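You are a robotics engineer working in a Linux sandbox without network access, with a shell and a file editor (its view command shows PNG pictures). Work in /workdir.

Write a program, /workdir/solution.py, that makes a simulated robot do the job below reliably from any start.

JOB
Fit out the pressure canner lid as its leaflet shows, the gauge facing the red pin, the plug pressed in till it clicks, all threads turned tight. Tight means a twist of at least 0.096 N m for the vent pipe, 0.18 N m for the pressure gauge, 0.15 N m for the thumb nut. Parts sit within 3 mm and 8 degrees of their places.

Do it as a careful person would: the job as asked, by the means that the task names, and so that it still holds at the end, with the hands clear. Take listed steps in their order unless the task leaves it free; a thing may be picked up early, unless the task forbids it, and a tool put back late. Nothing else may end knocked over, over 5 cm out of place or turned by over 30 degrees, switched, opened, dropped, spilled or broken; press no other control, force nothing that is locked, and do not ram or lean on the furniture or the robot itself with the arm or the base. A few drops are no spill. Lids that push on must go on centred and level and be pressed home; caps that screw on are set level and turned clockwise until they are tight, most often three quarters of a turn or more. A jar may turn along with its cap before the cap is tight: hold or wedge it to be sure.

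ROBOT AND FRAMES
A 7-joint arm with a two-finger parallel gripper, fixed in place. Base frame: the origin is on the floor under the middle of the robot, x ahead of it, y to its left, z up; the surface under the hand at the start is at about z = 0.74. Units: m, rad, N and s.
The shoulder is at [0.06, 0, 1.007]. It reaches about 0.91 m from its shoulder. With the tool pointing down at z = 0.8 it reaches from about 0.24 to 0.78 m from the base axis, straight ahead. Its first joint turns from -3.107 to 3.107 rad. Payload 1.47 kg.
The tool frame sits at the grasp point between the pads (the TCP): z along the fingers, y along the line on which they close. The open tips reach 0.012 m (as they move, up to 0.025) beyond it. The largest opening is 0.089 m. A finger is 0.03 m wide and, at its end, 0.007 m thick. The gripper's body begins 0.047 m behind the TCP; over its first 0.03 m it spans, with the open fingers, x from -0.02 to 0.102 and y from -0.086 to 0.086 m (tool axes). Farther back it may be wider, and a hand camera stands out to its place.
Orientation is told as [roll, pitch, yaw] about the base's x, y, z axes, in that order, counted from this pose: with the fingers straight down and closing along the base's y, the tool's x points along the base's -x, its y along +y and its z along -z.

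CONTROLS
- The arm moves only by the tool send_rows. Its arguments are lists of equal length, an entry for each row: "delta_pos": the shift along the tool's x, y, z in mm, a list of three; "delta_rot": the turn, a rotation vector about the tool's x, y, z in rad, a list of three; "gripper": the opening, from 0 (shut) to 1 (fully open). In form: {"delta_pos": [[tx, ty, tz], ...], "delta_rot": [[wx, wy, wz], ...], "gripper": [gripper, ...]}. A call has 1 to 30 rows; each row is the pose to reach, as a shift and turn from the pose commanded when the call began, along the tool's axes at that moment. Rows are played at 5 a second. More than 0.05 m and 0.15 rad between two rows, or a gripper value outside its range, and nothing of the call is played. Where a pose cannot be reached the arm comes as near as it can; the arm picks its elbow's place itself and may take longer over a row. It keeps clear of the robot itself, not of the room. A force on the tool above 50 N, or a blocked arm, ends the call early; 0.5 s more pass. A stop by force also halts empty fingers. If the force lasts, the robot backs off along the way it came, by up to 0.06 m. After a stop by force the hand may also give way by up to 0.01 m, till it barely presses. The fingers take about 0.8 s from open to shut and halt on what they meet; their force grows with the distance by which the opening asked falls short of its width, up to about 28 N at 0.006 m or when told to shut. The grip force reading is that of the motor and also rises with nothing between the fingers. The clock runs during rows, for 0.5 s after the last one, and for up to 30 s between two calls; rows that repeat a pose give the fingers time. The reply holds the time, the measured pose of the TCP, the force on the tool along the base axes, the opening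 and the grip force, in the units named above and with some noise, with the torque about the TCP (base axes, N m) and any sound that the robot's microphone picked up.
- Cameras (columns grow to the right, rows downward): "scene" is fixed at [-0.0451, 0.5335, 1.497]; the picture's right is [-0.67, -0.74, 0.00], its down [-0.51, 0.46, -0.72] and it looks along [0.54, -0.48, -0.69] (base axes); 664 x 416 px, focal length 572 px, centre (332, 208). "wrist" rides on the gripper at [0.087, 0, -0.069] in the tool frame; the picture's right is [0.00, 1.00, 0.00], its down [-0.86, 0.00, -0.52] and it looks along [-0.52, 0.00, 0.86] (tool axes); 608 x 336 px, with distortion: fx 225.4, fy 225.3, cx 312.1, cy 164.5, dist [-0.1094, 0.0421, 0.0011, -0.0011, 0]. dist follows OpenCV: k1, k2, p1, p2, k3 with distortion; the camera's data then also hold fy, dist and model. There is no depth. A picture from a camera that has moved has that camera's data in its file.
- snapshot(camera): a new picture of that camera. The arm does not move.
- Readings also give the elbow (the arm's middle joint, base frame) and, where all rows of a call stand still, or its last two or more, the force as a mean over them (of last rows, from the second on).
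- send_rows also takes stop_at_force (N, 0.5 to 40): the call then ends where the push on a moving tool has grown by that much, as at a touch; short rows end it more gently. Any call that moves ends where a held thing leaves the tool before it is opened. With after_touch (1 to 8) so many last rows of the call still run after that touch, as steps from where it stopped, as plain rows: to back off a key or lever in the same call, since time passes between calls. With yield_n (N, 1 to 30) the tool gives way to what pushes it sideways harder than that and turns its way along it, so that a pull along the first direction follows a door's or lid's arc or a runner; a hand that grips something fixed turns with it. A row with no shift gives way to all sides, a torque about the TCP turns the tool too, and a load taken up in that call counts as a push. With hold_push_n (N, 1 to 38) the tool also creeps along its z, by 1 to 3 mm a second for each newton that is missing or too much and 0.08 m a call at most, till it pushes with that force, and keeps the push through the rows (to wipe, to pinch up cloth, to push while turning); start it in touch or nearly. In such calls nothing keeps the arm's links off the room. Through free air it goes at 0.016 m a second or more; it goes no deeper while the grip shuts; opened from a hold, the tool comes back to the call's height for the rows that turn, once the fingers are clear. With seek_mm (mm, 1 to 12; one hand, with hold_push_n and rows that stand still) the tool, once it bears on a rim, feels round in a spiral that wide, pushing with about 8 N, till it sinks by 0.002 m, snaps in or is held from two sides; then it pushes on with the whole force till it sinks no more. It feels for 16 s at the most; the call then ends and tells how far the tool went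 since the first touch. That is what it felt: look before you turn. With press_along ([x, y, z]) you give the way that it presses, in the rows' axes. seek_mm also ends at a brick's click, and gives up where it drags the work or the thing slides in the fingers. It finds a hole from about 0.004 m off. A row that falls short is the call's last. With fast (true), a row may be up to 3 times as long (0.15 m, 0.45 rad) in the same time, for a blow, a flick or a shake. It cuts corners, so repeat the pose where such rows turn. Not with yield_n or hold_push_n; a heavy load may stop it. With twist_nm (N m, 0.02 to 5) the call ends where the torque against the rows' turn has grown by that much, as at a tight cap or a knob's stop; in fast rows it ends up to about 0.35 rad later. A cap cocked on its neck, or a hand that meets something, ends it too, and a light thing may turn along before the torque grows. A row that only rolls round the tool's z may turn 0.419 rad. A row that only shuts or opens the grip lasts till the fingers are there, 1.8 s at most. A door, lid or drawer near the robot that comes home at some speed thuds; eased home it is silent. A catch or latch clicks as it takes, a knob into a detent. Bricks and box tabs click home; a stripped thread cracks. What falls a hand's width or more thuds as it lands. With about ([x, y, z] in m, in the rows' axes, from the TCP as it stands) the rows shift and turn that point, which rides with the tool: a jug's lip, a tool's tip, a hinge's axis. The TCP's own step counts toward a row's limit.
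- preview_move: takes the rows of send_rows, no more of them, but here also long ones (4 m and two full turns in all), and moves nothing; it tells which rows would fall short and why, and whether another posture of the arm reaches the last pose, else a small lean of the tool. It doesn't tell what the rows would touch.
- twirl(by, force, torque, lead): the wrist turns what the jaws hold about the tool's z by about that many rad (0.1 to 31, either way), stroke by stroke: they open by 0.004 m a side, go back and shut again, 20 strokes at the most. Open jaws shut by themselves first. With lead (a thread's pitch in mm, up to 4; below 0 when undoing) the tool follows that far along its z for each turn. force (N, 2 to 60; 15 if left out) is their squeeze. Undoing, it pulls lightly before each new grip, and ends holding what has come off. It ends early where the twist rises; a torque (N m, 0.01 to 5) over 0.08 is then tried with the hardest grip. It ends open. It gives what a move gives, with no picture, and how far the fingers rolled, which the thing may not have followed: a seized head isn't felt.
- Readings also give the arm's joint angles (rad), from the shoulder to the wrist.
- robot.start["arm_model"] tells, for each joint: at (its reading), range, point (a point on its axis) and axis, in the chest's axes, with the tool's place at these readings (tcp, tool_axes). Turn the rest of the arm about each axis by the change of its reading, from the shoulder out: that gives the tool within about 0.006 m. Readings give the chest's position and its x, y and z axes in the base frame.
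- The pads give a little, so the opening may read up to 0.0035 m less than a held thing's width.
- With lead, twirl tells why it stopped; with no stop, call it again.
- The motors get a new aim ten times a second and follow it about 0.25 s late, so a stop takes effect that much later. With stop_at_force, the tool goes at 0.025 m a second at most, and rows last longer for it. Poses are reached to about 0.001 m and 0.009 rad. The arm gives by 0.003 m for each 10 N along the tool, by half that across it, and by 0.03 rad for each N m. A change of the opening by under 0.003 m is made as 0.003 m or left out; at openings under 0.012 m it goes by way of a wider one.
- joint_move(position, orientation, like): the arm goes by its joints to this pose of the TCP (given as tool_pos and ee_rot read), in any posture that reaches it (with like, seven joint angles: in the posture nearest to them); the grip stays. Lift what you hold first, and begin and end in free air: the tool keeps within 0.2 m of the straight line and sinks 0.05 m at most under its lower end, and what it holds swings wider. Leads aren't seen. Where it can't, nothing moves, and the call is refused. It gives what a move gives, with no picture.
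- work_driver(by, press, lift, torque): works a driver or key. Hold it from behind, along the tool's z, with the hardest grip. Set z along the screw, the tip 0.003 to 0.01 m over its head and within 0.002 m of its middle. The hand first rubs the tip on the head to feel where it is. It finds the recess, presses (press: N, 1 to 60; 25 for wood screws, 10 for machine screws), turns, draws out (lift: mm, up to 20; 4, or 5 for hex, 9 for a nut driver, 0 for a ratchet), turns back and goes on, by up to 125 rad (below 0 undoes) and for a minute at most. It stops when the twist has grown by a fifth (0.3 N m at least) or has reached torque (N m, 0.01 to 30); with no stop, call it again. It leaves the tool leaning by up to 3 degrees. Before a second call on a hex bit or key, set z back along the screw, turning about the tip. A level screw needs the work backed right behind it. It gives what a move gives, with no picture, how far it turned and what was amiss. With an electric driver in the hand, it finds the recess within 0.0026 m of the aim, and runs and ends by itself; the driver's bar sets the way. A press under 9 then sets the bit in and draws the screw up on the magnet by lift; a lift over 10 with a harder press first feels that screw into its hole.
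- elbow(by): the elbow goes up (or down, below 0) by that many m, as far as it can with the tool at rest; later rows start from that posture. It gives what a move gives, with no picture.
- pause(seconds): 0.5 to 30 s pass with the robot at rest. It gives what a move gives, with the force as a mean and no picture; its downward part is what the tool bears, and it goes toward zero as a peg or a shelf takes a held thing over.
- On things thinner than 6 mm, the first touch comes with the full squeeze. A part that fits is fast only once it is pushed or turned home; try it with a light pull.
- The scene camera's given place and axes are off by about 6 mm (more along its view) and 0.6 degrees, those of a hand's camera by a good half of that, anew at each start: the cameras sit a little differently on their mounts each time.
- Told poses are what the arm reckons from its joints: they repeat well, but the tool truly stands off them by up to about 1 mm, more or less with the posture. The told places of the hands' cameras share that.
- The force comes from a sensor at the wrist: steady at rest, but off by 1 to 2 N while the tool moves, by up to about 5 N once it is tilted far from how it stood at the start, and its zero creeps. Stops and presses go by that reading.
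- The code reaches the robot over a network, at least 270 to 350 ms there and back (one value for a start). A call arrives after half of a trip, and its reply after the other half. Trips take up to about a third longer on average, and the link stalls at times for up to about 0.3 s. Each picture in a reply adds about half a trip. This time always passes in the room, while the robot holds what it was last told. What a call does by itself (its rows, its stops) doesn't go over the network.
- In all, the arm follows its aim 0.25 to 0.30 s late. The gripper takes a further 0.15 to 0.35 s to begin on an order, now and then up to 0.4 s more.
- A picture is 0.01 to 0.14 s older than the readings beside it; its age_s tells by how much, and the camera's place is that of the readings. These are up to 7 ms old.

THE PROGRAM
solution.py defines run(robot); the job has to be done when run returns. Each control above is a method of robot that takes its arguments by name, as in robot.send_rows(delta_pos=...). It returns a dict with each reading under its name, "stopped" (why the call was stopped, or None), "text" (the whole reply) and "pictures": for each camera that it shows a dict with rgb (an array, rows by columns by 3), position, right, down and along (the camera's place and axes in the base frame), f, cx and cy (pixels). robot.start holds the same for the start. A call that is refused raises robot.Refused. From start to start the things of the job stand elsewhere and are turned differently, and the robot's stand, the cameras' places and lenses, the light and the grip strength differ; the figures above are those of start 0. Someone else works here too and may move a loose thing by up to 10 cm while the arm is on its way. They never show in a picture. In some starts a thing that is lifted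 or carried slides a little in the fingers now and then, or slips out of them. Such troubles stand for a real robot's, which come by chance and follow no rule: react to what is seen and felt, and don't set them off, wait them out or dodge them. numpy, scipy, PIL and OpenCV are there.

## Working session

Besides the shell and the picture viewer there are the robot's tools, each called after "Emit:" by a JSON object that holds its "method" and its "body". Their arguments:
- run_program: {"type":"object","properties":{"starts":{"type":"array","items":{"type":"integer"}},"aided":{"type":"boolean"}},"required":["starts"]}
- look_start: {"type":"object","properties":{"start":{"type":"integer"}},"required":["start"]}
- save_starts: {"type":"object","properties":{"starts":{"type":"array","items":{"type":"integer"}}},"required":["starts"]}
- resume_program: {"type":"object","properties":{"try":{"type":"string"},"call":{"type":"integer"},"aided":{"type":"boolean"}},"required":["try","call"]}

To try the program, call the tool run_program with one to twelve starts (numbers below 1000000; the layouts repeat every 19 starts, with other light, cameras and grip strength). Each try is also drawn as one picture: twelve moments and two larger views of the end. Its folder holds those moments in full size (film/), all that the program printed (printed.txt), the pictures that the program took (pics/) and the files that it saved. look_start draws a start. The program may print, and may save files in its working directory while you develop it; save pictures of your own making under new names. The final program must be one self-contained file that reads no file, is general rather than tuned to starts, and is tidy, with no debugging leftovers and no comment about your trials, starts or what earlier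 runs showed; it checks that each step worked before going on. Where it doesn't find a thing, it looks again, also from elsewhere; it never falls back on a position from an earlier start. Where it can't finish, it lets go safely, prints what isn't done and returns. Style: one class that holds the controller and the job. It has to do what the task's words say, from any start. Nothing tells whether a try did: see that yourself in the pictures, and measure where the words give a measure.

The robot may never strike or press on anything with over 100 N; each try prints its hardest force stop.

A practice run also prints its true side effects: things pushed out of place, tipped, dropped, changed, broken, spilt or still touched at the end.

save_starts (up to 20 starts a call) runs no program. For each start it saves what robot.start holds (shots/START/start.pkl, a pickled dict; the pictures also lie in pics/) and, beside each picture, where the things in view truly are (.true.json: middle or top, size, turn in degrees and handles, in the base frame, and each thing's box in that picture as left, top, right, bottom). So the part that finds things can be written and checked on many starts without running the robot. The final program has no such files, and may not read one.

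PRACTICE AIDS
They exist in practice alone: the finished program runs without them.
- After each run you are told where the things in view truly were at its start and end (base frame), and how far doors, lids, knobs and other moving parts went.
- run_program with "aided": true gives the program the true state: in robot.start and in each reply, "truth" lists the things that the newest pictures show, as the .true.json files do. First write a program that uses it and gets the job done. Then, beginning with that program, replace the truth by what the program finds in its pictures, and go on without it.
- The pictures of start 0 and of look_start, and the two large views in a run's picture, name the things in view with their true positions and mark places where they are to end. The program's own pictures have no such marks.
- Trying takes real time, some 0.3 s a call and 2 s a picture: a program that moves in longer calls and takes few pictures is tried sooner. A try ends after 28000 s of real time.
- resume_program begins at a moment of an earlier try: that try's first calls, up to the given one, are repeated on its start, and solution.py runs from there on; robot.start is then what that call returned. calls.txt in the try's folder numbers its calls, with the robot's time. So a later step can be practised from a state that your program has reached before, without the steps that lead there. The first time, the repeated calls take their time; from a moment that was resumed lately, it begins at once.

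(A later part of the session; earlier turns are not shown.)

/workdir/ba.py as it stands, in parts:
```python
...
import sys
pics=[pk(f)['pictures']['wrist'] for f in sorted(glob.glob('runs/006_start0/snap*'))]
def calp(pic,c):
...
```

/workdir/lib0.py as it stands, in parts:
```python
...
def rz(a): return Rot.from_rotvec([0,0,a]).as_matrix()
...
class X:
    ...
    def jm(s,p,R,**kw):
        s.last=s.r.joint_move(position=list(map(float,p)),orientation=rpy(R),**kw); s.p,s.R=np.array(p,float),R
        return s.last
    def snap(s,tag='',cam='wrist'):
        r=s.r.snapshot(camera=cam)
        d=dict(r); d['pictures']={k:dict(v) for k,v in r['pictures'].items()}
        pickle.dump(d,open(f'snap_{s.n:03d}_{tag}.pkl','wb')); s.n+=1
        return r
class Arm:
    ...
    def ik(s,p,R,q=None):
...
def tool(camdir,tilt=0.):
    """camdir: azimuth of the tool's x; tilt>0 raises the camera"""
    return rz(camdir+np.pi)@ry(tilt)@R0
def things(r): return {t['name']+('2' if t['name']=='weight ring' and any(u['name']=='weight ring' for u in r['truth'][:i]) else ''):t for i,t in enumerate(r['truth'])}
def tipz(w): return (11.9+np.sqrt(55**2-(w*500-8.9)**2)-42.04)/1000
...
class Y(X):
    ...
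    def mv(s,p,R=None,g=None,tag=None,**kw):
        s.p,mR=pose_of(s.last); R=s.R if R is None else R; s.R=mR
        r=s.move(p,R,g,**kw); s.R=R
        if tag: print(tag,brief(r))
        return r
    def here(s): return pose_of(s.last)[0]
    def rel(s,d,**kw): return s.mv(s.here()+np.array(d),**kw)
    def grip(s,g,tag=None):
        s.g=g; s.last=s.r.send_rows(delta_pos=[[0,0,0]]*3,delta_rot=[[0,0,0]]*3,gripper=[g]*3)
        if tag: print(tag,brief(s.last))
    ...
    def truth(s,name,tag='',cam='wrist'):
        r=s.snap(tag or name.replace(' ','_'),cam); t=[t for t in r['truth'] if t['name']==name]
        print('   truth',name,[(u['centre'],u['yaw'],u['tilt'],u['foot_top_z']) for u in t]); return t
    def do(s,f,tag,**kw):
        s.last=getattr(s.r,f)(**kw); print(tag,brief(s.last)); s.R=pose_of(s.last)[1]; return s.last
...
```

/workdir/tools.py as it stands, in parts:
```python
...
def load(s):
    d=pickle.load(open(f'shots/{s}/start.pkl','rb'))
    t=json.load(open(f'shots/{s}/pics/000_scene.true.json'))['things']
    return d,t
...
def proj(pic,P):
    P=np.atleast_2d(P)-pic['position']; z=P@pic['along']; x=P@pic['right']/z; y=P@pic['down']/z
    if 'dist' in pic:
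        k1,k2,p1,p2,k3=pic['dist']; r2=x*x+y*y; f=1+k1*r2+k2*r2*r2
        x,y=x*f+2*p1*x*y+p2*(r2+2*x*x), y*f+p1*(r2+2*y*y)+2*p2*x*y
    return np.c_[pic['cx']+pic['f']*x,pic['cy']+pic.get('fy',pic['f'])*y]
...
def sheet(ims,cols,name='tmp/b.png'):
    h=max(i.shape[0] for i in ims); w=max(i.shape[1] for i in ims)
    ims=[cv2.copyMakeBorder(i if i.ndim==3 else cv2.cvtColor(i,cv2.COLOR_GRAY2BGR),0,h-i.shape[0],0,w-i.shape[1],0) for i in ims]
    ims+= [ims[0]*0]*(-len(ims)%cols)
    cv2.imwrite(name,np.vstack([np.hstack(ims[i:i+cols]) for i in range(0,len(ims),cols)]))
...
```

```bash
cd /workdir && cut -c1-230 runs/012_start5/printed.txt | head -60
```

```text
   truth gauge washer [([0.154, 0.425, 0.756], -65.0, 0, [0.755, 0.758])]
grip t=11.1 p=[153.9, 424.7, 779.0] rot=[-0.004, 0.004, -2.7] F=[0.04, 0.01, 0.15] M=[0.01, 0.01, 0.0] w=24.1 gf=27.4  
set t=23.8 p=[417.8, 431.9, 810.6] rot=[-0.002, 0.002, -0.761] F=[0.2, 0.2, 0.6] M=[0.02, -0.01, 0.0] w=24.1 gf=28.0 stopped in row 16: the force on the tool changed by as much as was asked; the commanded pose now lies on the row'
   truth gauge washer [([0.418, 0.431, 0.788], 46.0, 0, [0.787, 0.79])]
open t=26.3 p=[417.8, 431.9, 810.6] rot=[-0.002, 0.002, -0.761] F=[0.01, -0.04, 0.21] M=[-0.01, 0.0, 0.0] w=30.8 gf=0.0  
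   truth gauge washer [([0.418, 0.431, 0.788], 46.0, 0, [0.786, 0.789])]
   truth pressure gauge [([0.583, 0.315, 0.792], -45.0, 0, [0.758, 0.827])]
grip t=40.3 p=[583.1, 315.4, 819.9] rot=[-0.002, 0.0, 2.361] F=[-0.04, -0.12, 0.23] M=[0.03, -0.03, 0.01] w=19.9 gf=27.8  
set t=53.3 p=[417.2, 431.5, 855.1] rot=[-0.002, 0.002, -0.768] F=[0.7, 0.7, -2.0] M=[-0.06, 0.06, 0.0] w=19.9 gf=28.0 stopped in row 8: the force on the tool changed by as much as was asked; the commanded pose now lies on the row'
   truth pressure gauge [([0.417, 0.432, 0.828], 136.0, 0, [0.793, 0.862])]
turn t=63.0 p=[417.1, 432.0, 854.7] rot=[0.0, 0.0, 2.372] F=[-2.8, -1.2, -2.41] M=[0.03, -0.05, 0.03] w=19.9 gf=27.8  
   truth pressure gauge [([0.418, 0.432, 0.827], -44.0, 0, [0.793, 0.862])]
turn t=84.2 p=[416.3, 432.2, 854.2] rot=[-0.001, 0.002, 2.372] F=[-2.85, 0.27, 1.85] M=[-0.03, -0.02, 0.04] w=19.9 gf=28.1  
   truth pressure gauge [([0.418, 0.432, 0.826], 136.0, 0, [0.792, 0.861])]
turn t=106.1 p=[416.7, 432.1, 852.7] rot=[0.002, -0.001, 2.372] F=[-2.7, -1.26, 0.17] M=[0.07, -0.06, 0.03] w=19.9 gf=27.9  
   truth pressure gauge [([0.418, 0.432, 0.826], -44.0, 0, [0.791, 0.86])]
turn t=127.1 p=[416.8, 431.8, 852.6] rot=[0.002, -0.002, 2.376] F=[0.38, 2.92, 0.21] M=[0.04, -0.02, 0.02] w=19.9 gf=27.9  
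   truth pressure gauge [([0.417, 0.432, 0.825], 136.0, 0, [0.79, 0.859])]
turn t=148.8 p=[416.7, 432.0, 851.6] rot=[0.002, -0.001, 2.374] F=[-2.36, 1.35, 0.12] M=[0.14, -0.02, 0.01] w=19.9 gf=27.7  
   truth pressure gauge [([0.417, 0.432, 0.824], -44.0, 0, [0.79, 0.859])]
turn t=169.8 p=[417.4, 431.5, 851.0] rot=[0.0, -0.002, 2.386] F=[-0.52, 0.56, 0.28] M=[0.0, -0.2, -0.19] w=19.9 gf=27.8 stopped in row 16: the torque grew by the amount asked; the commanded pose is now the measured one 
   truth pressure gauge [([0.418, 0.431, 0.823], 137.0, 0, [0.789, 0.858])]
stopped in row 16: the torque grew by the amount asked; the commanded pose is now the measured one t=169.8 p=[417.4, 431.5, 851.0] rot=[0.0, -0.002, 2.386] F=[-0.52, 0.56, 0.28] M=[0.0, -0.2, -0.19] w=19.9 gf=27.8 stopped in row 1
tight t=172.2 p=[417.4, 431.5, 850.9] rot=[0.0, -0.002, 2.307] F=[0.01, -0.34, 0.27] M=[0.16, -0.06, 0.36] w=19.9 gf=28.0  
   truth pressure gauge [([0.418, 0.431, 0.823], 132.0, 0, [0.789, 0.858])]
tight t=174.7 p=[417.4, 431.4, 850.9] rot=[0.002, -0.002, 2.191] F=[0.68, -0.78, 0.25] M=[-0.1, -0.09, 0.65] w=20.4 gf=28.0  
tight t=176.6 p=[417.3, 431.0, 851.1] rot=[0.004, 0.0, 2.084] F=[0.49, -0.75, 0.24] M=[-0.25, -0.17, 0.35] w=20.4 gf=28.1  
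tight t=178.4 p=[417.0, 431.8, 850.9] rot=[-0.001, -0.001, 1.984] F=[-0.12, -1.74, 0.28] M=[-0.2, -0.25, 0.21] w=20.4 gf=28.2  
tight t=180.2 p=[417.5, 432.0, 850.9] rot=[-0.004, -0.003, 1.889] F=[0.63, 0.4, 0.14] M=[0.3, 0.13, 0.53] w=19.9 gf=28.3  
tight t=182.2 p=[417.7, 431.2, 851.0] rot=[-0.004, -0.003, 1.787] F=[0.01, -0.7, 0.4] M=[0.15, 0.07, 0.67] w=20.4 gf=28.4  
   truth pressure gauge [([0.418, 0.431, 0.823], 103.0, 0, [0.789, 0.858])]
tight t=184.8 p=[417.3, 431.4, 851.0] rot=[0.001, -0.002, 1.682] F=[-0.14, -0.85, 0.35] M=[0.04, 0.06, 0.52] w=19.9 gf=28.4  
tight t=186.6 p=[417.4, 431.2, 851.0] rot=[0.004, 0.0, 1.588] F=[-1.7, -1.5, 0.69] M=[-0.21, 0.02, 0.51] w=19.9 gf=27.1  
tight t=188.5 p=[417.2, 431.9, 850.9] rot=[0.003, 0.0, 1.485] F=[0.0, -0.95, 0.51] M=[0.03, -0.01, 0.64] w=20.4 gf=27.9  
tight t=190.2 p=[417.7, 430.9, 850.8] rot=[0.0, -0.004, 1.384] F=[-0.33, -1.19, 0.55] M=[-0.37, 0.02, 0.53] w=20.4 gf=27.6  
tight t=192.9 p=[417.1, 431.8, 850.9] rot=[-0.004, -0.002, 1.286] F=[-2.0, -2.22, -0.1] M=[-0.4, 0.18, 0.22] w=19.9 gf=27.4  
   truth pressure gauge [([0.418, 0.432, 0.823], 74.0, 0, [0.789, 0.858])]
tight t=195.4 p=[417.9, 431.5, 851.0] rot=[-0.001, -0.005, 1.189] F=[-1.07, -0.94, -0.14] M=[-0.34, -0.04, 0.33] w=20.4 gf=28.3  
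tight t=197.4 p=[416.2, 431.7, 851.1] rot=[0.009, 0.002, 1.094] F=[-4.52, -3.57, 0.03] M=[-0.28, 0.04, 0.78] w=20.4 gf=28.5  
tight t=199.3 p=[415.1, 431.8, 851.1] rot=[0.0, 0.0, 0.998] F=[-7.73, -4.11, -0.14] M=[0.01, 0.13, 0.86] w=21.6 gf=28.0  
tight t=201.3 p=[415.6, 432.3, 851.1] rot=[-0.002, 0.0, 0.892] F=[-9.94, -4.51, 0.47] M=[-0.4, 0.29, 0.98] w=24.1 gf=28.2  
tight t=203.2 p=[416.5, 432.8, 851.1] rot=[0.004, 0.002, 0.791] F=[-11.91, -2.79, 0.2] M=[0.46, 0.07, 1.2] w=26.0 gf=27.9  
   truth pressure gauge [([0.415, 0.431, 0.823], 56.0, 0, [0.789, 0.858])]
   truth pressure gauge [([0.416, 0.43, 0.823], 56.0, 0, [0.789, 0.858])]
open t=207.9 p=[416.2, 432.3, 849.8] rot=[-0.002, -0.007, 0.749] F=[-0.22, -0.33, -0.24] M=[0.03, -0.01, 0.0] w=80.1 gf=0.1  
   truth pressure gauge [([0.416, 0.43, 0.823], 55.0, 0, [0.789, 0.858])]
```

View /workdir/runs/012_start5/film.png

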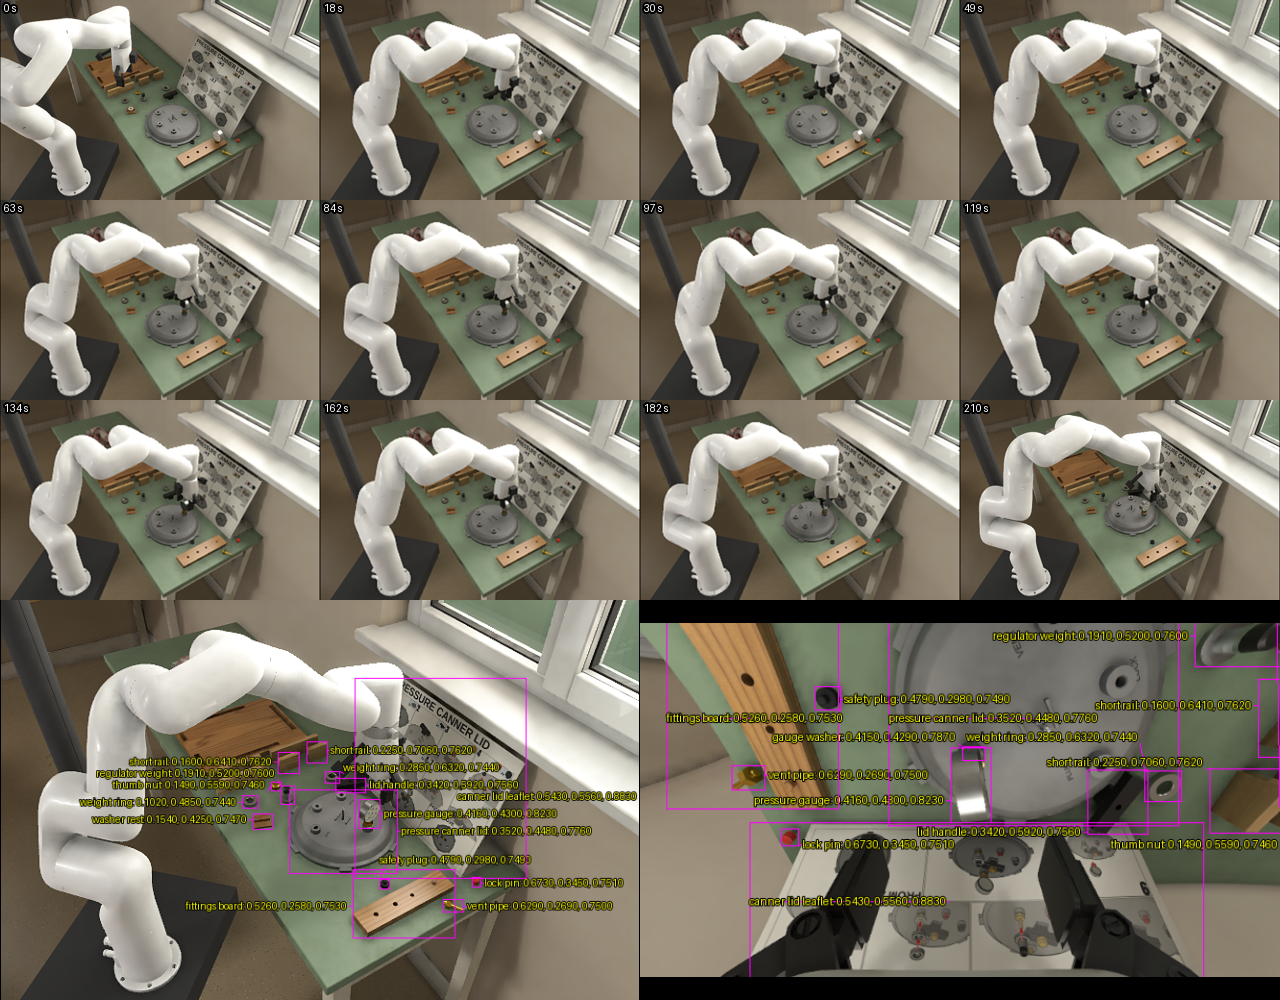

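```bash
cd /workdir
cat >> tools.py <<'E'
def alltruth(s):
    T={}
    for c in ('scene','wrist'):
        for x in json.load(open(f'shots/{s}/pics/000_{c}.true.json'))['things']:
            L=T.setdefault(x['name'],[])
            if not any(y['centre']==x['centre'] for y in L): L.append(x)
    return T
E
python3 - <<'E'
from tools import *
for s in range(19):
    T={k:v[0] for k,v in alltruth(s).items()}
    if 'pressure canner lid' not in T: print(s,list(T)); continue
    L=T['pressure canner lid']; a=np.radians(L['yaw']+90); c=np.array(L['centre'][:2])
    def uv(x): 
        p=np.array(x['centre'][:2])-c; return '(%4d,%4d,%3d y%4d t%3d)'%(1000*(p@[np.cos(a),np.sin(a)]),1000*(p@[-np.sin(a),np.cos(a)]),1000*(x['centre'][2]-.74),(x['yaw']-90-np.degrees(a)+180)%360-180,x['tilt'])
    print(s,np.round(c*1000),round(np.degrees(a)),' '.join(n[:4]+uv(T[n]) if n in T else n+'?' for n in ['fittings board','vent pipe','pressure gauge','safety plug','lock pin']))
E
```

```text
0 [485.  10.] 0 fitt(  20,-207, 13 y-179 t  0) vent( -14,-171, 16 y-124 t 56) pres( 143,-256, 10 y-104 t 90) safe( -59,-145,  9 y-128 t180) lock(-189,-240, 11 y 170 t  0)
1 [477. 421.] 45 fitt(  13,-200, 13 y 178 t  0) vent(  37,-164, 15 y-154 t 66) pres(-103,-258, 17 y 110 t 77) safe(-136,-194,  9 y 127 t  0) lock( 109,-259, 11 y-114 t  0)
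2 [513. 385.] 45 fitt(  22,-207, 13 y 179 t  0) vent(-176,  36, 10 y-101 t 90) pres( -84,-178, 28 y -32 t 90) safe(  14,-156,  9 y -29 t  0) lock(-175,-231, 11 y -12 t  0)
3 [407. 421.] 45 fittings board? vent( -71,-265, 10 y  -7 t 90) pres( -51,-197, 28 y-109 t 90) safe(-185,   1,  9 y -45 t  0) lock(-194,  45, 11 y -30 t  0)
4 [485.  10.] 0 fitt(  20,-200, 13 y-180 t  0) vent(  57,-251, 10 y -24 t 90) pres(  29,-195, 28 y 105 t 90) safe(   2,-260,  9 y  68 t  0) lock( 183,-242, 11 y -64 t  0)
5 [371. 385.] 45 fittings board? vent( 100,-264, 10 y -61 t 90) pres( 100,-199, 52 y-180 t  0) safe(  14,-137,  9 y -10 t180) lock( 185,-241, 11 y-117 t  0)
6 ['lid handle', 'lock pin', 'regulator weight', 'weight ring', 'gauge washer', 'thumb nut', 'safety plug', 'vent pipe', 'pressure gauge', 'long rail', 'washer rest', 'short rail']
7 [371. 456.] 45 fitt(  20,-200, 13 y-180 t  0) vent(-149,-185, 10 y-168 t 90) pres(  96,-265, 10 y  44 t 90) safe(  53,-251,  9 y 169 t  0) lock( -29,-158, 11 y -27 t  0)
8 [442. 385.] 45 fitt(  16,-224, 13 y 177 t  0) vent(-101,-258, 10 y -23 t 90) pres( -66,-203, 28 y-155 t 90) safe(-183, -79,  9 y-135 t  0) lock( 101,-155, 11 y  53 t  0)
9 [336. 421.] 45 fitt(  21,-217, 13 y-179 t  0) vent(-161, -47, 10 y   3 t 90) pres( -60,-205, 28 y -30 t 90) safe(-184,-115,  9 y-102 t  0) lock( -82,-159, 11 y  72 t  0)
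10 ['lid handle', 'lock pin', 'regulator weight', 'weight ring', 'gauge washer', 'thumb nut', 'safety plug', 'vent pipe', 'pressure gauge', 'long rail', 'short rail', 'towel holder', 'washer rest']
11 [442. 385.] 45 fittings board? vent( -72,-152, 10 y  24 t 90) pres( 100,-199, 52 y-180 t  0) safe( -47,-262,  9 y 116 t  0) lock(-187,-168, 11 y-180 t  0)
12 ['lid handle', 'lock pin', 'regulator weight', 'weight ring', 'gauge washer', 'thumb nut', 'safety plug', 'vent pipe', 'pressure gauge', 'short rail', 'long rail', 'washer rest']
13 [300. 456.] 45 fitt(  20,-200, 13 y-180 t  0) vent(  97,-253, 10 y-120 t 90) pres(  48,-201, 28 y -59 t 90) safe(-140,-208,  9 y -60 t  0) lock(-188,-204, 11 y  76 t  0)
14 ['lid handle', 'lock pin', 'regulator weight', 'weight ring', 'gauge washer', 'thumb nut', 'safety plug', 'vent pipe', 'pressure gauge', 'long rail', 'washer rest', 'short rail']
15 [485.  10.] 0 fitt(  20,-200, 13 y-180 t  0) vent( -11,-256, 10 y  11 t 90) pres(  84,-175, 28 y-160 t 90) safe( 147,-250,  9 y -91 t  0) lock(-168, -44, 11 y  10 t  0)
16 ['lid handle', 'lock pin', 'regulator weight', 'weight ring', 'gauge washer', 'thumb nut', 'safety plug', 'vent pipe', 'pressure gauge', 'long rail', 'washer rest', 'short rail', 'towel holder']
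17 ['lid handle', 'lock pin', 'regulator weight', 'weight ring', 'gauge washer', 'thumb nut', 'safety plug', 'vent pipe', 'pressure gauge', 'long rail', 'short rail', 'towel holder']
18 ['lid handle', 'lock pin', 'regulator weight', 'weight ring', 'gauge washer', 'thumb nut', 'safety plug', 'vent pipe', 'pressure gauge', 'long rail', 'washer rest', 'short rail', 'towel holder']
```

```bash
cd /workdir && cat > body.py <<'E'
def run(robot):
    x=Y(robot); T=things(robot.start)
    L=np.array(T['pressure canner lid']['centre']); L[2]=0.74; ua=np.radians(T['pressure canner lid']['yaw']+90); U=rz(ua)
    lid=lambda u,v,z: L+U@np.array([u,v,z])/1000
    def go(p,R,z=0.92,g=None):
        h=x.here()
        if h[2]<z: x.mv([h[0],h[1],z])
        up=np.array([p[0],p[1],max(z,p[2])]); q,e=x.arm.ik(up,R)
        t=x.last['time']; x.jm(up,R,like=q.tolist()); print('jm',np.round(q,2),round(e,4),x.last['joint angles'],x.last['time']-t)
        x.mv(p,R,g,hold=1)
    t=T['vent pipe']; az=np.radians(t['yaw']-90); a=np.array([np.cos(az),np.sin(az),0]); bottom=np.array(t['centre'])-0.021*a; bottom[2]=0.7495
    R=tool(az,np.radians(-20)); C=bottom+0.016*a+[0,0,-0.003]; p=C-R[:,2]*tipz(0.022)
    go(p-R[:,2]*0.04,R,g=0.4); x.truth('vent pipe')
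    x.mv(p,R,tag='down',step=0.01,hold=1,stop_at_force=5); x.grip(0,'grip'); x.truth('vent pipe')
    off=R.T@(bottom-x.here())
    x.rel([0,0,0.09],tag='lift',step=0.02); x.truth('vent pipe')
    R2=tool(ua+np.radians(70),np.radians(70))
    go(lid(-38,-65.8,52)-R2@off,R2); x.mv(lid(-38,-65.8,52)-R2@off,R2,tag='over',hold=2); x.truth('vent pipe'); x.snap('s','scene')
    x.mv(lid(-38,-65.8,36)-R2@off,R2,tag='set',step=0.001,stop_at_force=3); x.truth('vent pipe')
    x.grip(0.4,'open'); x.truth('vent pipe'); x.mv(x.here()-R2[:,2]*0.05,R2); x.truth('vent pipe')
    R=tool(ua+np.radians(70))
    go(lid(-38,-65.8,110),R); t=x.truth('vent pipe')[0]
    x.mv(lid(-38,-65.8,53)+[0,0,tipz(0.02)],R,tag='down',step=0.01,hold=1,stop_at_force=5)
    for k in range(9):
        r=x.do('twirl','twirl',by=6.0,force=20,torque=0.16,lead=1.25); x.truth('vent pipe')
        if r['stopped']: print(r['stopped']); break
    x.g=0.4; x.rel([0,0,0.06]); x.truth('vent pipe')
    t=T['pressure gauge']; az=np.radians(t['yaw']-90); a=np.array([np.cos(az),np.sin(az),0]); bottom=np.array(t['centre'])-0.0345*a
    R=tool(az,np.radians(-25)); C=bottom+0.043*a+R[:,2]*0.005; p=C-R[:,2]*tipz(0.052)+[0,0,0.002]
    go(p-R[:,2]*0.04,R,g=0.8); x.truth('pressure gauge')
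    x.mv(p,R,tag='down',step=0.01,hold=1,stop_at_force=5); x.grip(0,'grip'); x.truth('pressure gauge')
    off=R.T@(bottom-x.here())
    x.rel([0,0,0.09],tag='lift',step=0.02); x.truth('pressure gauge')
    R2=tool(ua+np.radians(70),np.radians(65))
    go(lid(66,0,62)-R2@off,R2); x.mv(lid(66,0,62)-R2@off,R2,tag='over',hold=2); x.truth('pressure gauge'); x.snap('s','scene')
    x.mv(lid(66,0,44)-R2@off,R2,tag='set',step=0.001,stop_at_force=3); x.truth('pressure gauge')
    x.grip(0.8,'open'); x.truth('pressure gauge'); x.mv(x.here()-R2[:,2]*0.06,R2); x.truth('pressure gauge')
    x.do('pause','pause',seconds=5); x.truth('pressure gauge')
E
cat lib0.py body.py > solution.py
```

```text
(no output)
```

Emit:
{"method": "run_program", "body": {"starts": [9], "aided": true}}

```text
start 9: the program ran to its end; ended at 202 s after 60 calls; force stops 0; side effects: none; picture: runs/013_start9/film.png
truly, at the start (base frame, m): lid handle middle [0.201, 0.697, 0.756], turned -145.0 degrees; lock pin middle [0.39, 0.25, 0.751], turned -153.0 degrees; regulator weight middle [0.274, 0.771, 0.76], turned 151.0 degrees; weight ring middle [0.214, 0.632, 0.744], turned -37.0 degrees; weight ring middle [0.277, 0.652, 0.744], turned -54.0 degrees; gauge washer middle [0.08, 0.447, 0.756], turned -52.0 degrees; thumb nut middle [0.116, 0.607, 0.746], turned -47.0 degrees; safety plug middle [0.287, 0.209, 0.749], turned 33.0 degrees; vent pipe middle [0.255, 0.273, 0.75], turned 138.0 degrees; pressure gauge middle [0.438, 0.233, 0.768], turned 105.0 degrees; pressure canner lid middle [0.336, 0.421, 0.776], turned -45.0 degrees; washer rest middle [0.08, 0.447, 0.747], turned -52.0 degrees; long rail middle [0.028, 0.58, 0.762], turned -45.0 degrees; canner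 lid leaflet middle [0.504, 0.59, 0.883], turned -45.0 degrees; fittings board middle [0.505, 0.282, 0.753], turned -44.0 degrees; short rail middle [0.125, 0.677, 0.762], turned -45.0 degrees
truly, at the end (base frame, m): lid handle middle [0.201, 0.697, 0.756], turned -145.0 degrees; lock pin middle [0.39, 0.25, 0.751], turned -153.0 degrees; regulator weight middle [0.274, 0.771, 0.76], turned 151.0 degrees; weight ring middle [0.214, 0.632, 0.744], turned -37.0 degrees; weight ring middle [0.277, 0.652, 0.744], turned -54.0 degrees; gauge washer middle [0.08, 0.447, 0.756], turned -52.0 degrees; thumb nut middle [0.116, 0.607, 0.746], turned -47.0 degrees; safety plug middle [0.287, 0.209, 0.749], turned 33.0 degrees; vent pipe middle [0.355, 0.348, 0.801], turned -149.0 degrees; pressure gauge middle [0.382, 0.468, 0.828], turned -155.0 degrees; pressure canner lid middle [0.336, 0.421, 0.776], turned -45.0 degrees; fittings board middle [0.505, 0.282, 0.753], turned -44.0 degrees; canner lid leaflet middle [0.504, 0.59, 0.883], turned -45.0 degrees; washer rest middle [0.08, 0.447, 0.747], turned -52.0 degrees; short rail middle [0.125, 0.677, 0.762], turned -45.0 degrees; short rail middle [0.189, 0.741, 0.762], turned -45.0 degrees
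t=146.3 p=[354.3, 346.4, 815.6] rot=[-0.032, -0.005, 3.133] F=[-0.43, 0.23, -0.09] M=[0.01, -0.06, 0.0] w=32.8 gf=0.0  [('fingers rolled', 6.004), ('strokes', 4)]
   truth vent pipe [([0.355, 0.347, 0.801], -88.0, 0, [0.78, 0.822])]
twirl t=161.1 p=[355.0, 346.4, 815.3] rot=[-0.038, -0.005, 3.115] F=[-0.17, 0.29, -0.43] M=[-0.03, -0.05, 0.01] w=32.8 gf=0.0 the twist at the wrist rose to the torque asked for [('fingers rolled', 0.698), ('strokes', 2)]
   truth vent pipe [([0.355, 0.347, 0.801], -149.0, 0, [0.78, 0.822])]
the twist at the wrist rose to the torque asked for
   truth vent pipe [([0.355, 0.347, 0.801], -149.0, 0, [0.78, 0.822])]
jm [ 0.48  0.41 -0.    1.61  0.09  1.55  0.2 ] 0.0 [0.473, 0.414, 0.016, 1.607, 0.087, 1.548, 0.202] 2.0
   truth pressure gauge [([0.438, 0.233, 0.768], 105.0, 90, [0.758, 0.778])]
down t=172.3 p=[452.9, 237.2, 784.9] rot=[0.0, -0.437, -2.885] F=[0.0, 0.2, 0.4] M=[-0.03, -0.03, 0.02] w=70.8 gf=0.0  
grip t=174.4 p=[453.4, 237.1, 785.4] rot=[0.0, -0.437, -2.885] F=[-0.35, 0.12, 0.35] M=[-0.01, -0.08, 0.02] w=52.1 gf=28.2  
   truth pressure gauge [([0.438, 0.233, 0.768], 105.0, 90, [0.758, 0.778])]
lift t=177.0 p=[452.9, 237.1, 874.9] rot=[0.0, -0.434, -2.878] F=[-0.6, 0.0, -1.2] M=[-0.02, -0.06, 0.02] w=52.1 gf=28.0  
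   truth pressure gauge [([0.438, 0.233, 0.858], 105.0, 90, [0.848, 0.868])]
jm [ 0.59  0.34 -0.    2.04  1.36  1.16 -2.3 ] 0.0 [0.565, 0.34, 0.031, 2.042, 1.353, 1.145, -2.3] 4.200000000000017
over t=186.0 p=[390.4, 452.0, 852.8] rot=[-0.009, 1.14, -1.143] F=[0.24, -0.09, -1.0] M=[-0.07, 0.0, 0.05] w=52.1 gf=27.9  
   truth pressure gauge [([0.383, 0.468, 0.837], -155.0, 0, [0.803, 0.872])]
set t=190.3 p=[389.9, 451.8, 843.6] rot=[-0.005, 1.139, -1.14] F=[-0.2, 0.2, -0.2] M=[-0.06, -0.05, 0.07] w=52.1 gf=27.9 stopped in row 12: the force on the tool changed by as much as was asked; the commanded pose now lies on the row's line, as far along as the tool got 
   truth pressure gauge [([0.382, 0.468, 0.828], -155.0, 0, [0.793, 0.862])]
open t=192.8 p=[389.9, 451.9, 843.7] rot=[-0.016, 1.133, -1.148] F=[-0.1, 0.42, 0.09] M=[-0.06, -0.02, 0.01] w=70.8 gf=0.2  
   truth pressure gauge [([0.382, 0.468, 0.828], -155.0, 0, [0.793, 0.862])]
   truth pressure gauge [([0.382, 0.468, 0.828], -155.0, 0, [0.793, 0.862])]
pause t=201.2 p=[413.0, 402.3, 869.2] rot=[0.019, 1.134, -1.122] F=[0.12, -0.17, 0.14] M=[-0.03, 0.0, 0.02] w=70.8 gf=0.1  
   truth pressure gauge [([0.382, 0.468, 0.828], -155.0, 0, [0.793, 0.862])]
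```

```bash
cd /workdir && cut -c1-210 runs/013_start9/printed.txt | head -34
```

```text
jm [ 0.93 -0.05 -0.    2.21  0.03  1.33  0.08] 0.0 [0.89, -0.056, 0.035, 2.211, 0.033, 1.333, 0.072] 3.3
   truth vent pipe [([0.255, 0.273, 0.75], 138.0, 90, [0.74, 0.759])]
down t=8.8 p=[257.2, 275.2, 770.3] rot=[-0.007, -0.349, -2.3] F=[-0.2, 0.0, 0.5] M=[0.01, -0.05, 0.02] w=35.3 gf=0.0  
grip t=10.9 p=[257.2, 275.2, 770.4] rot=[-0.007, -0.349, -2.309] F=[-0.14, 0.15, 0.34] M=[0.0, -0.02, 0.01] w=22.1 gf=27.3  
   truth vent pipe [([0.255, 0.273, 0.75], 138.0, 90, [0.74, 0.759])]
lift t=13.3 p=[257.3, 276.0, 860.9] rot=[0.007, -0.347, -2.304] F=[-0.7, 0.3, 0.0] M=[-0.03, -0.12, 0.04] w=22.1 gf=27.8  
   truth vent pipe [([0.255, 0.274, 0.84], 139.0, 90, [0.831, 0.85])]
jm [ 0.32  0.17 -0.    2.32  1.27  1.36 -2.48] 0.0 [0.356, 0.175, -0.037, 2.318, 1.272, 1.37, -2.485] 4.199999999999999
over t=22.8 p=[365.1, 328.7, 816.6] rot=[-0.009, 1.218, -1.14] F=[0.31, -0.11, -0.32] M=[-0.01, 0.02, 0.06] w=22.1 gf=28.1  
   truth vent pipe [([0.356, 0.347, 0.813], -155.0, 1, [0.792, 0.834])]
set t=26.6 p=[365.1, 328.2, 808.4] rot=[0.002, 1.225, -1.129] F=[0.4, -0.1, 0.2] M=[-0.1, 0.03, 0.08] w=22.1 gf=27.6 stopped in row 9: the force on the tool changed by as much as was asked; the commanded pose n
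   truth vent pipe [([0.356, 0.347, 0.805], -154.0, 0, [0.784, 0.826])]
open t=29.0 p=[365.1, 328.2, 808.4] rot=[0.002, 1.225, -1.129] F=[0.54, -0.04, 0.48] M=[-0.06, 0.01, 0.08] w=35.6 gf=0.1  
   truth vent pipe [([0.356, 0.347, 0.805], -154.0, 0, [0.784, 0.826])]
   truth vent pipe [([0.356, 0.347, 0.805], -154.0, 0, [0.784, 0.826])]
jm [ 0.87  0.01  0.    2.17 -0.    0.96 -1.14] 0.0 [0.649, 0.009, 0.218, 2.171, -0.003, 0.96, -1.136] 2.6000000000000014
   truth vent pipe [([0.356, 0.347, 0.805], -154.0, 0, [0.784, 0.826])]
down t=39.9 p=[355.4, 346.7, 817.6] rot=[0.002, 0.0, -1.136] F=[-0.3, 0.3, 0.4] M=[-0.06, -0.05, 0.0] w=35.6 gf=0.0  
twirl t=59.7 p=[355.5, 347.0, 817.2] rot=[-0.004, -0.007, 2.295] F=[-0.38, 0.29, 0.17] M=[-0.04, -0.04, 0.0] w=32.8 gf=0.0  [('fingers rolled', 6.004), ('strokes', 3)]
   truth vent pipe [([0.356, 0.347, 0.804], -138.0, 0, [0.783, 0.825])]
twirl t=88.5 p=[355.6, 346.6, 816.6] rot=[-0.008, -0.007, 2.569] F=[-0.23, 0.54, -0.08] M=[-0.1, -0.04, 0.0] w=32.8 gf=0.2  [('fingers rolled', 6.004), ('strokes', 3)]
   truth vent pipe [([0.356, 0.347, 0.803], -122.0, 0, [0.782, 0.824])]
twirl t=117.1 p=[354.8, 346.8, 816.2] rot=[-0.021, -0.005, 2.852] F=[-0.41, 0.47, 0.31] M=[-0.09, -0.12, 0.0] w=32.8 gf=0.0  [('fingers rolled', 6.004), ('strokes', 3)]
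   truth vent pipe [([0.355, 0.347, 0.802], -105.0, 0, [0.781, 0.823])]
twirl t=146.3 p=[354.3, 346.4, 815.6] rot=[-0.032, -0.005, 3.133] F=[-0.43, 0.23, -0.09] M=[0.01, -0.06, 0.0] w=32.8 gf=0.0  [('fingers rolled', 6.004), ('strokes', 4)]
   truth vent pipe [([0.355, 0.347, 0.801], -88.0, 0, [0.78, 0.822])]
twirl t=161.1 p=[355.0, 346.4, 815.3] rot=[-0.038, -0.005, 3.115] F=[-0.17, 0.29, -0.43] M=[-0.03, -0.05, 0.01] w=32.8 gf=0.0 the twist at the wrist rose to the torque asked for [('fingers rolled', 0.698), ('st
   truth vent pipe [([0.355, 0.347, 0.801], -149.0, 0, [0.78, 0.822])]
the twist at the wrist rose to the torque asked for
   truth vent pipe [([0.355, 0.347, 0.801], -149.0, 0, [0.78, 0.822])]
jm [ 0.48  0.41 -0.    1.61  0.09  1.55  0.2 ] 0.0 [0.473, 0.414, 0.016, 1.607, 0.087, 1.548, 0.202] 2.0
   truth pressure gauge [([0.438, 0.233, 0.768], 105.0, 90, [0.758, 0.778])]
down t=172.3 p=[452.9, 237.2, 784.9] rot=[0.0, -0.437, -2.885] F=[0.0, 0.2, 0.4] M=[-0.03, -0.03, 0.02] w=70.8 gf=0.0  
grip t=174.4 p=[453.4, 237.1, 785.4] rot=[0.0, -0.437, -2.885] F=[-0.35, 0.12, 0.35] M=[-0.01, -0.08, 0.02] w=52.1 gf=28.2  
```

View /workdir/runs/013_start9/film.png

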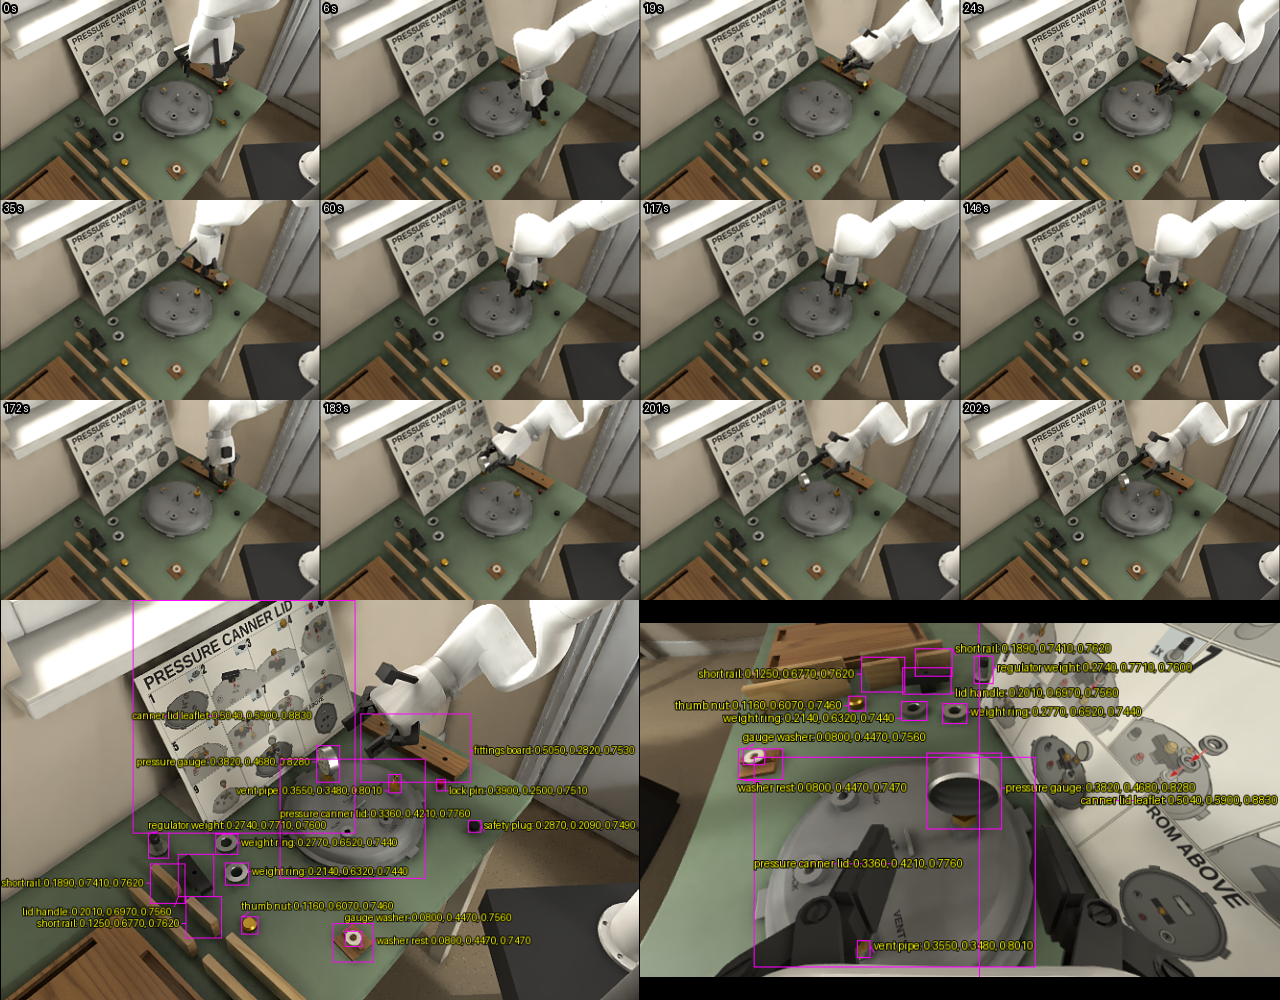

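```bash
cd /workdir
python3 - <<'E'
from tools import *
ims=[]
for s in (0,3,5,6,10,12,14,16,17,18,13,8):
    d,t=load(s)
    a=cv2.resize(d['pictures']['scene']['rgb'][...,::-1],(415,260)); b=cv2.resize(d['pictures']['wrist']['rgb'][...,::-1],(415,229))
    im=np.vstack([a,b]).copy(); cv2.putText(im,str(s),(5,25),0,1,(0,255,255),2); ims.append(im)
sheet(ims,4)
E
```

```text
(no output)
```

View /workdir/tmp/b.png

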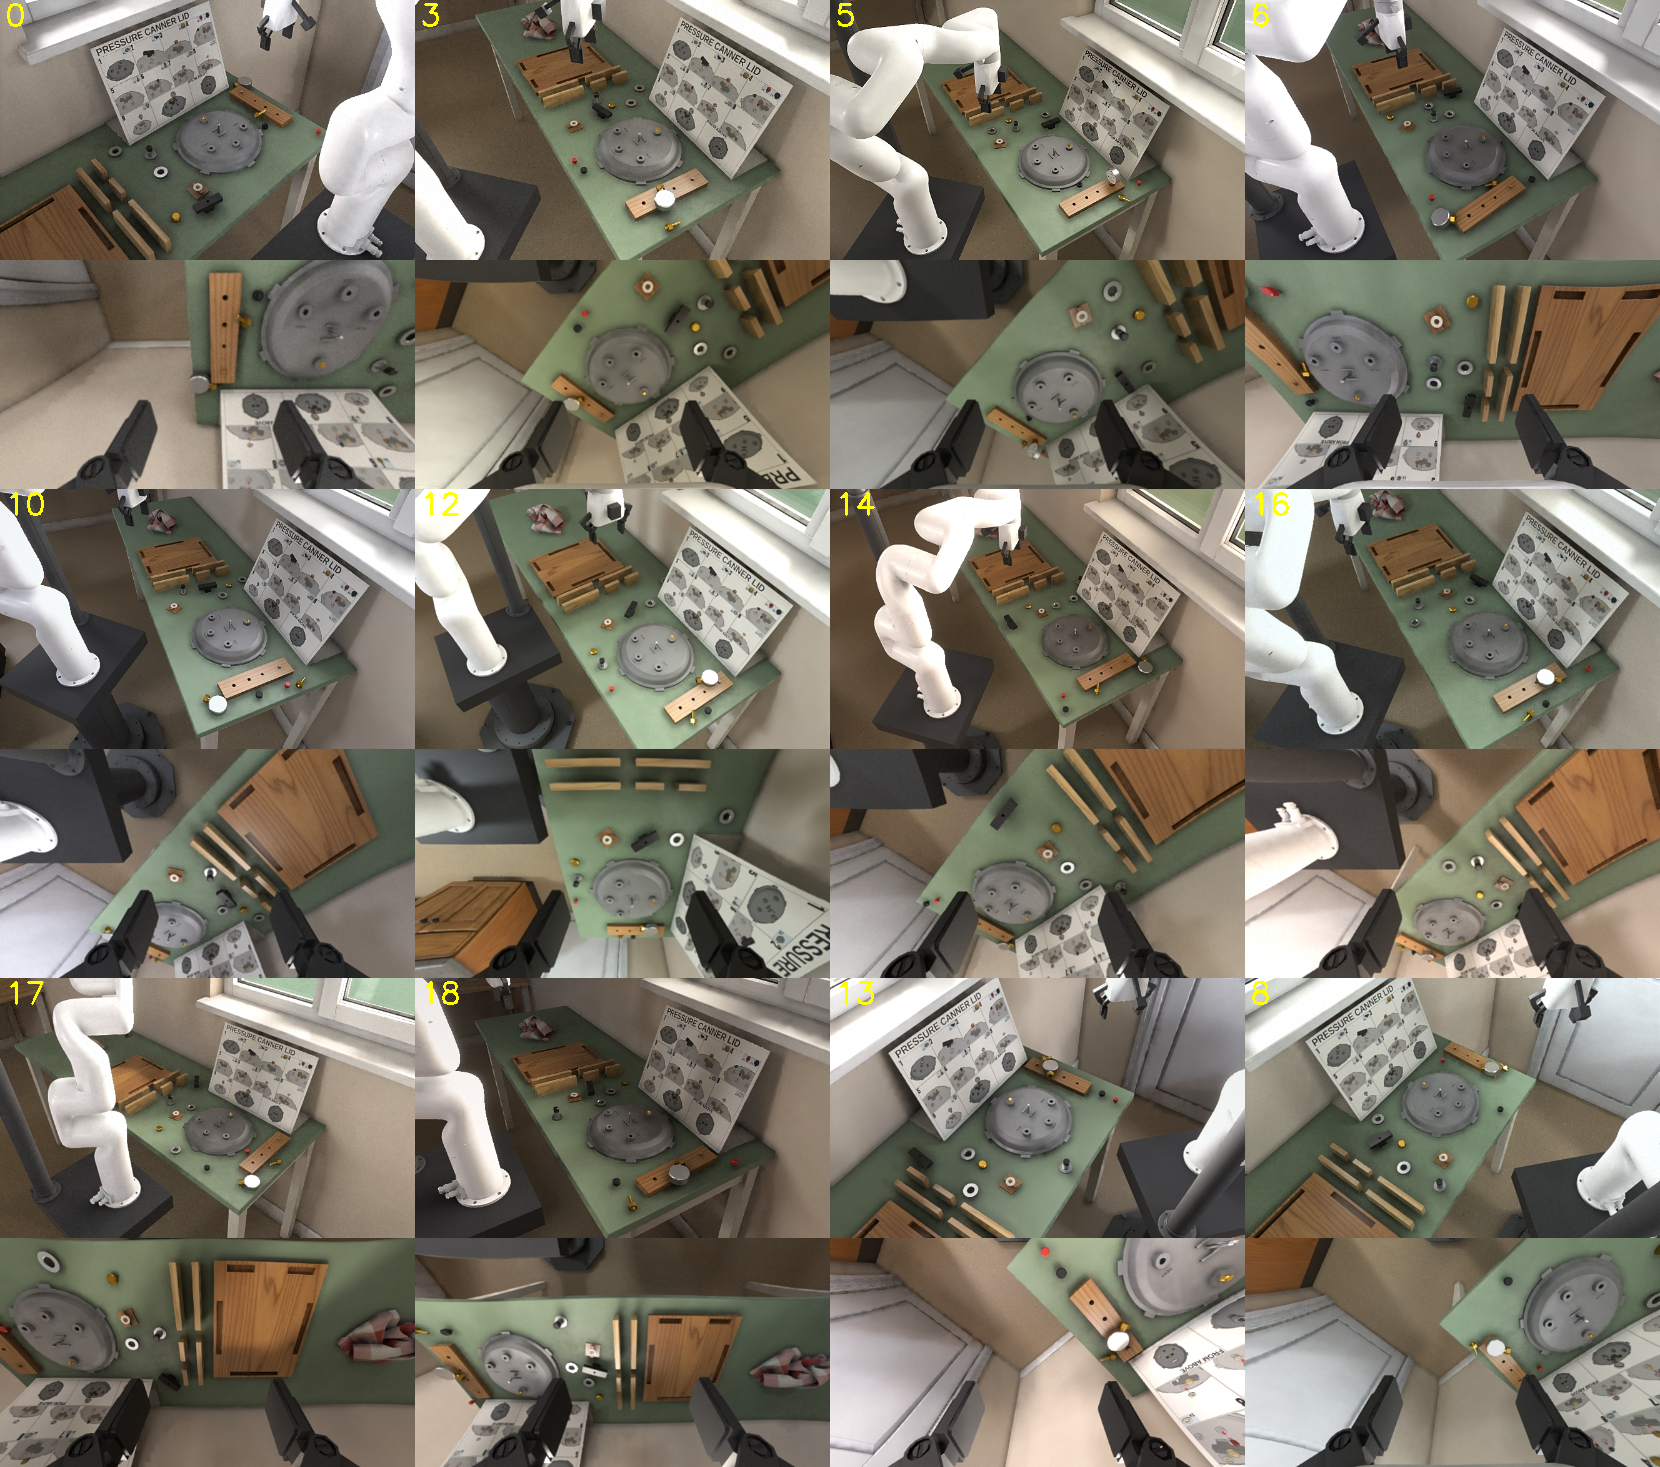

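```bash
cd /workdir && python3 - <<'E'
from tools import *
def ortho(pic,L,a,z,us,vs):
    U,V=np.meshgrid(us,vs,indexing='ij')
    P=np.stack([L[0]+U*np.cos(a)-V*np.sin(a),L[1]+U*np.sin(a)+V*np.cos(a),0*U+z],-1).reshape(-1,3)
    uv=proj(pic,P); bad=((P-pic['position'])@pic['along']<0.3*np.linalg.norm(P-pic['position'],axis=1)); uv[bad]=-10
    uv=uv.reshape(len(us),len(vs),2).astype(np.float32)
    im=cv2.remap(np.ascontiguousarray(pic['rgb'][...,::-1]),uv[...,0],uv[...,1],cv2.INTER_LINEAR)
    for k in np.arange(-2,2,0.1):
        i=int(round((k-us[0])/(us[1]-us[0]))); j=int(round((k-vs[0])/(vs[1]-vs[0])))
        c=(0,255,255) if abs(k)<1e-6 else (255,255,0)
        if 0<=i<len(us): im[i,::6]=c
        if 0<=j<len(vs): im[::6,j]=c
    return im
ims=[]
for s,c,z in ((0,'wrist',0.74),(0,'wrist',0.0),(13,'wrist',0.0),(3,'scene',0.74),(8,'wrist',0.0),(5,'scene',1.03)):
    d,t=load(s); T=alltruth(s)['pressure canner lid'][0]
    ims.append(ortho(d['pictures'][c],T['centre'],np.radians(T['yaw']+90),z,np.arange(0.7,-0.7,-0.003),np.arange(0.5,-1.2,-0.003)))
sheet(ims,3)
E
```

```text
(no output)
```

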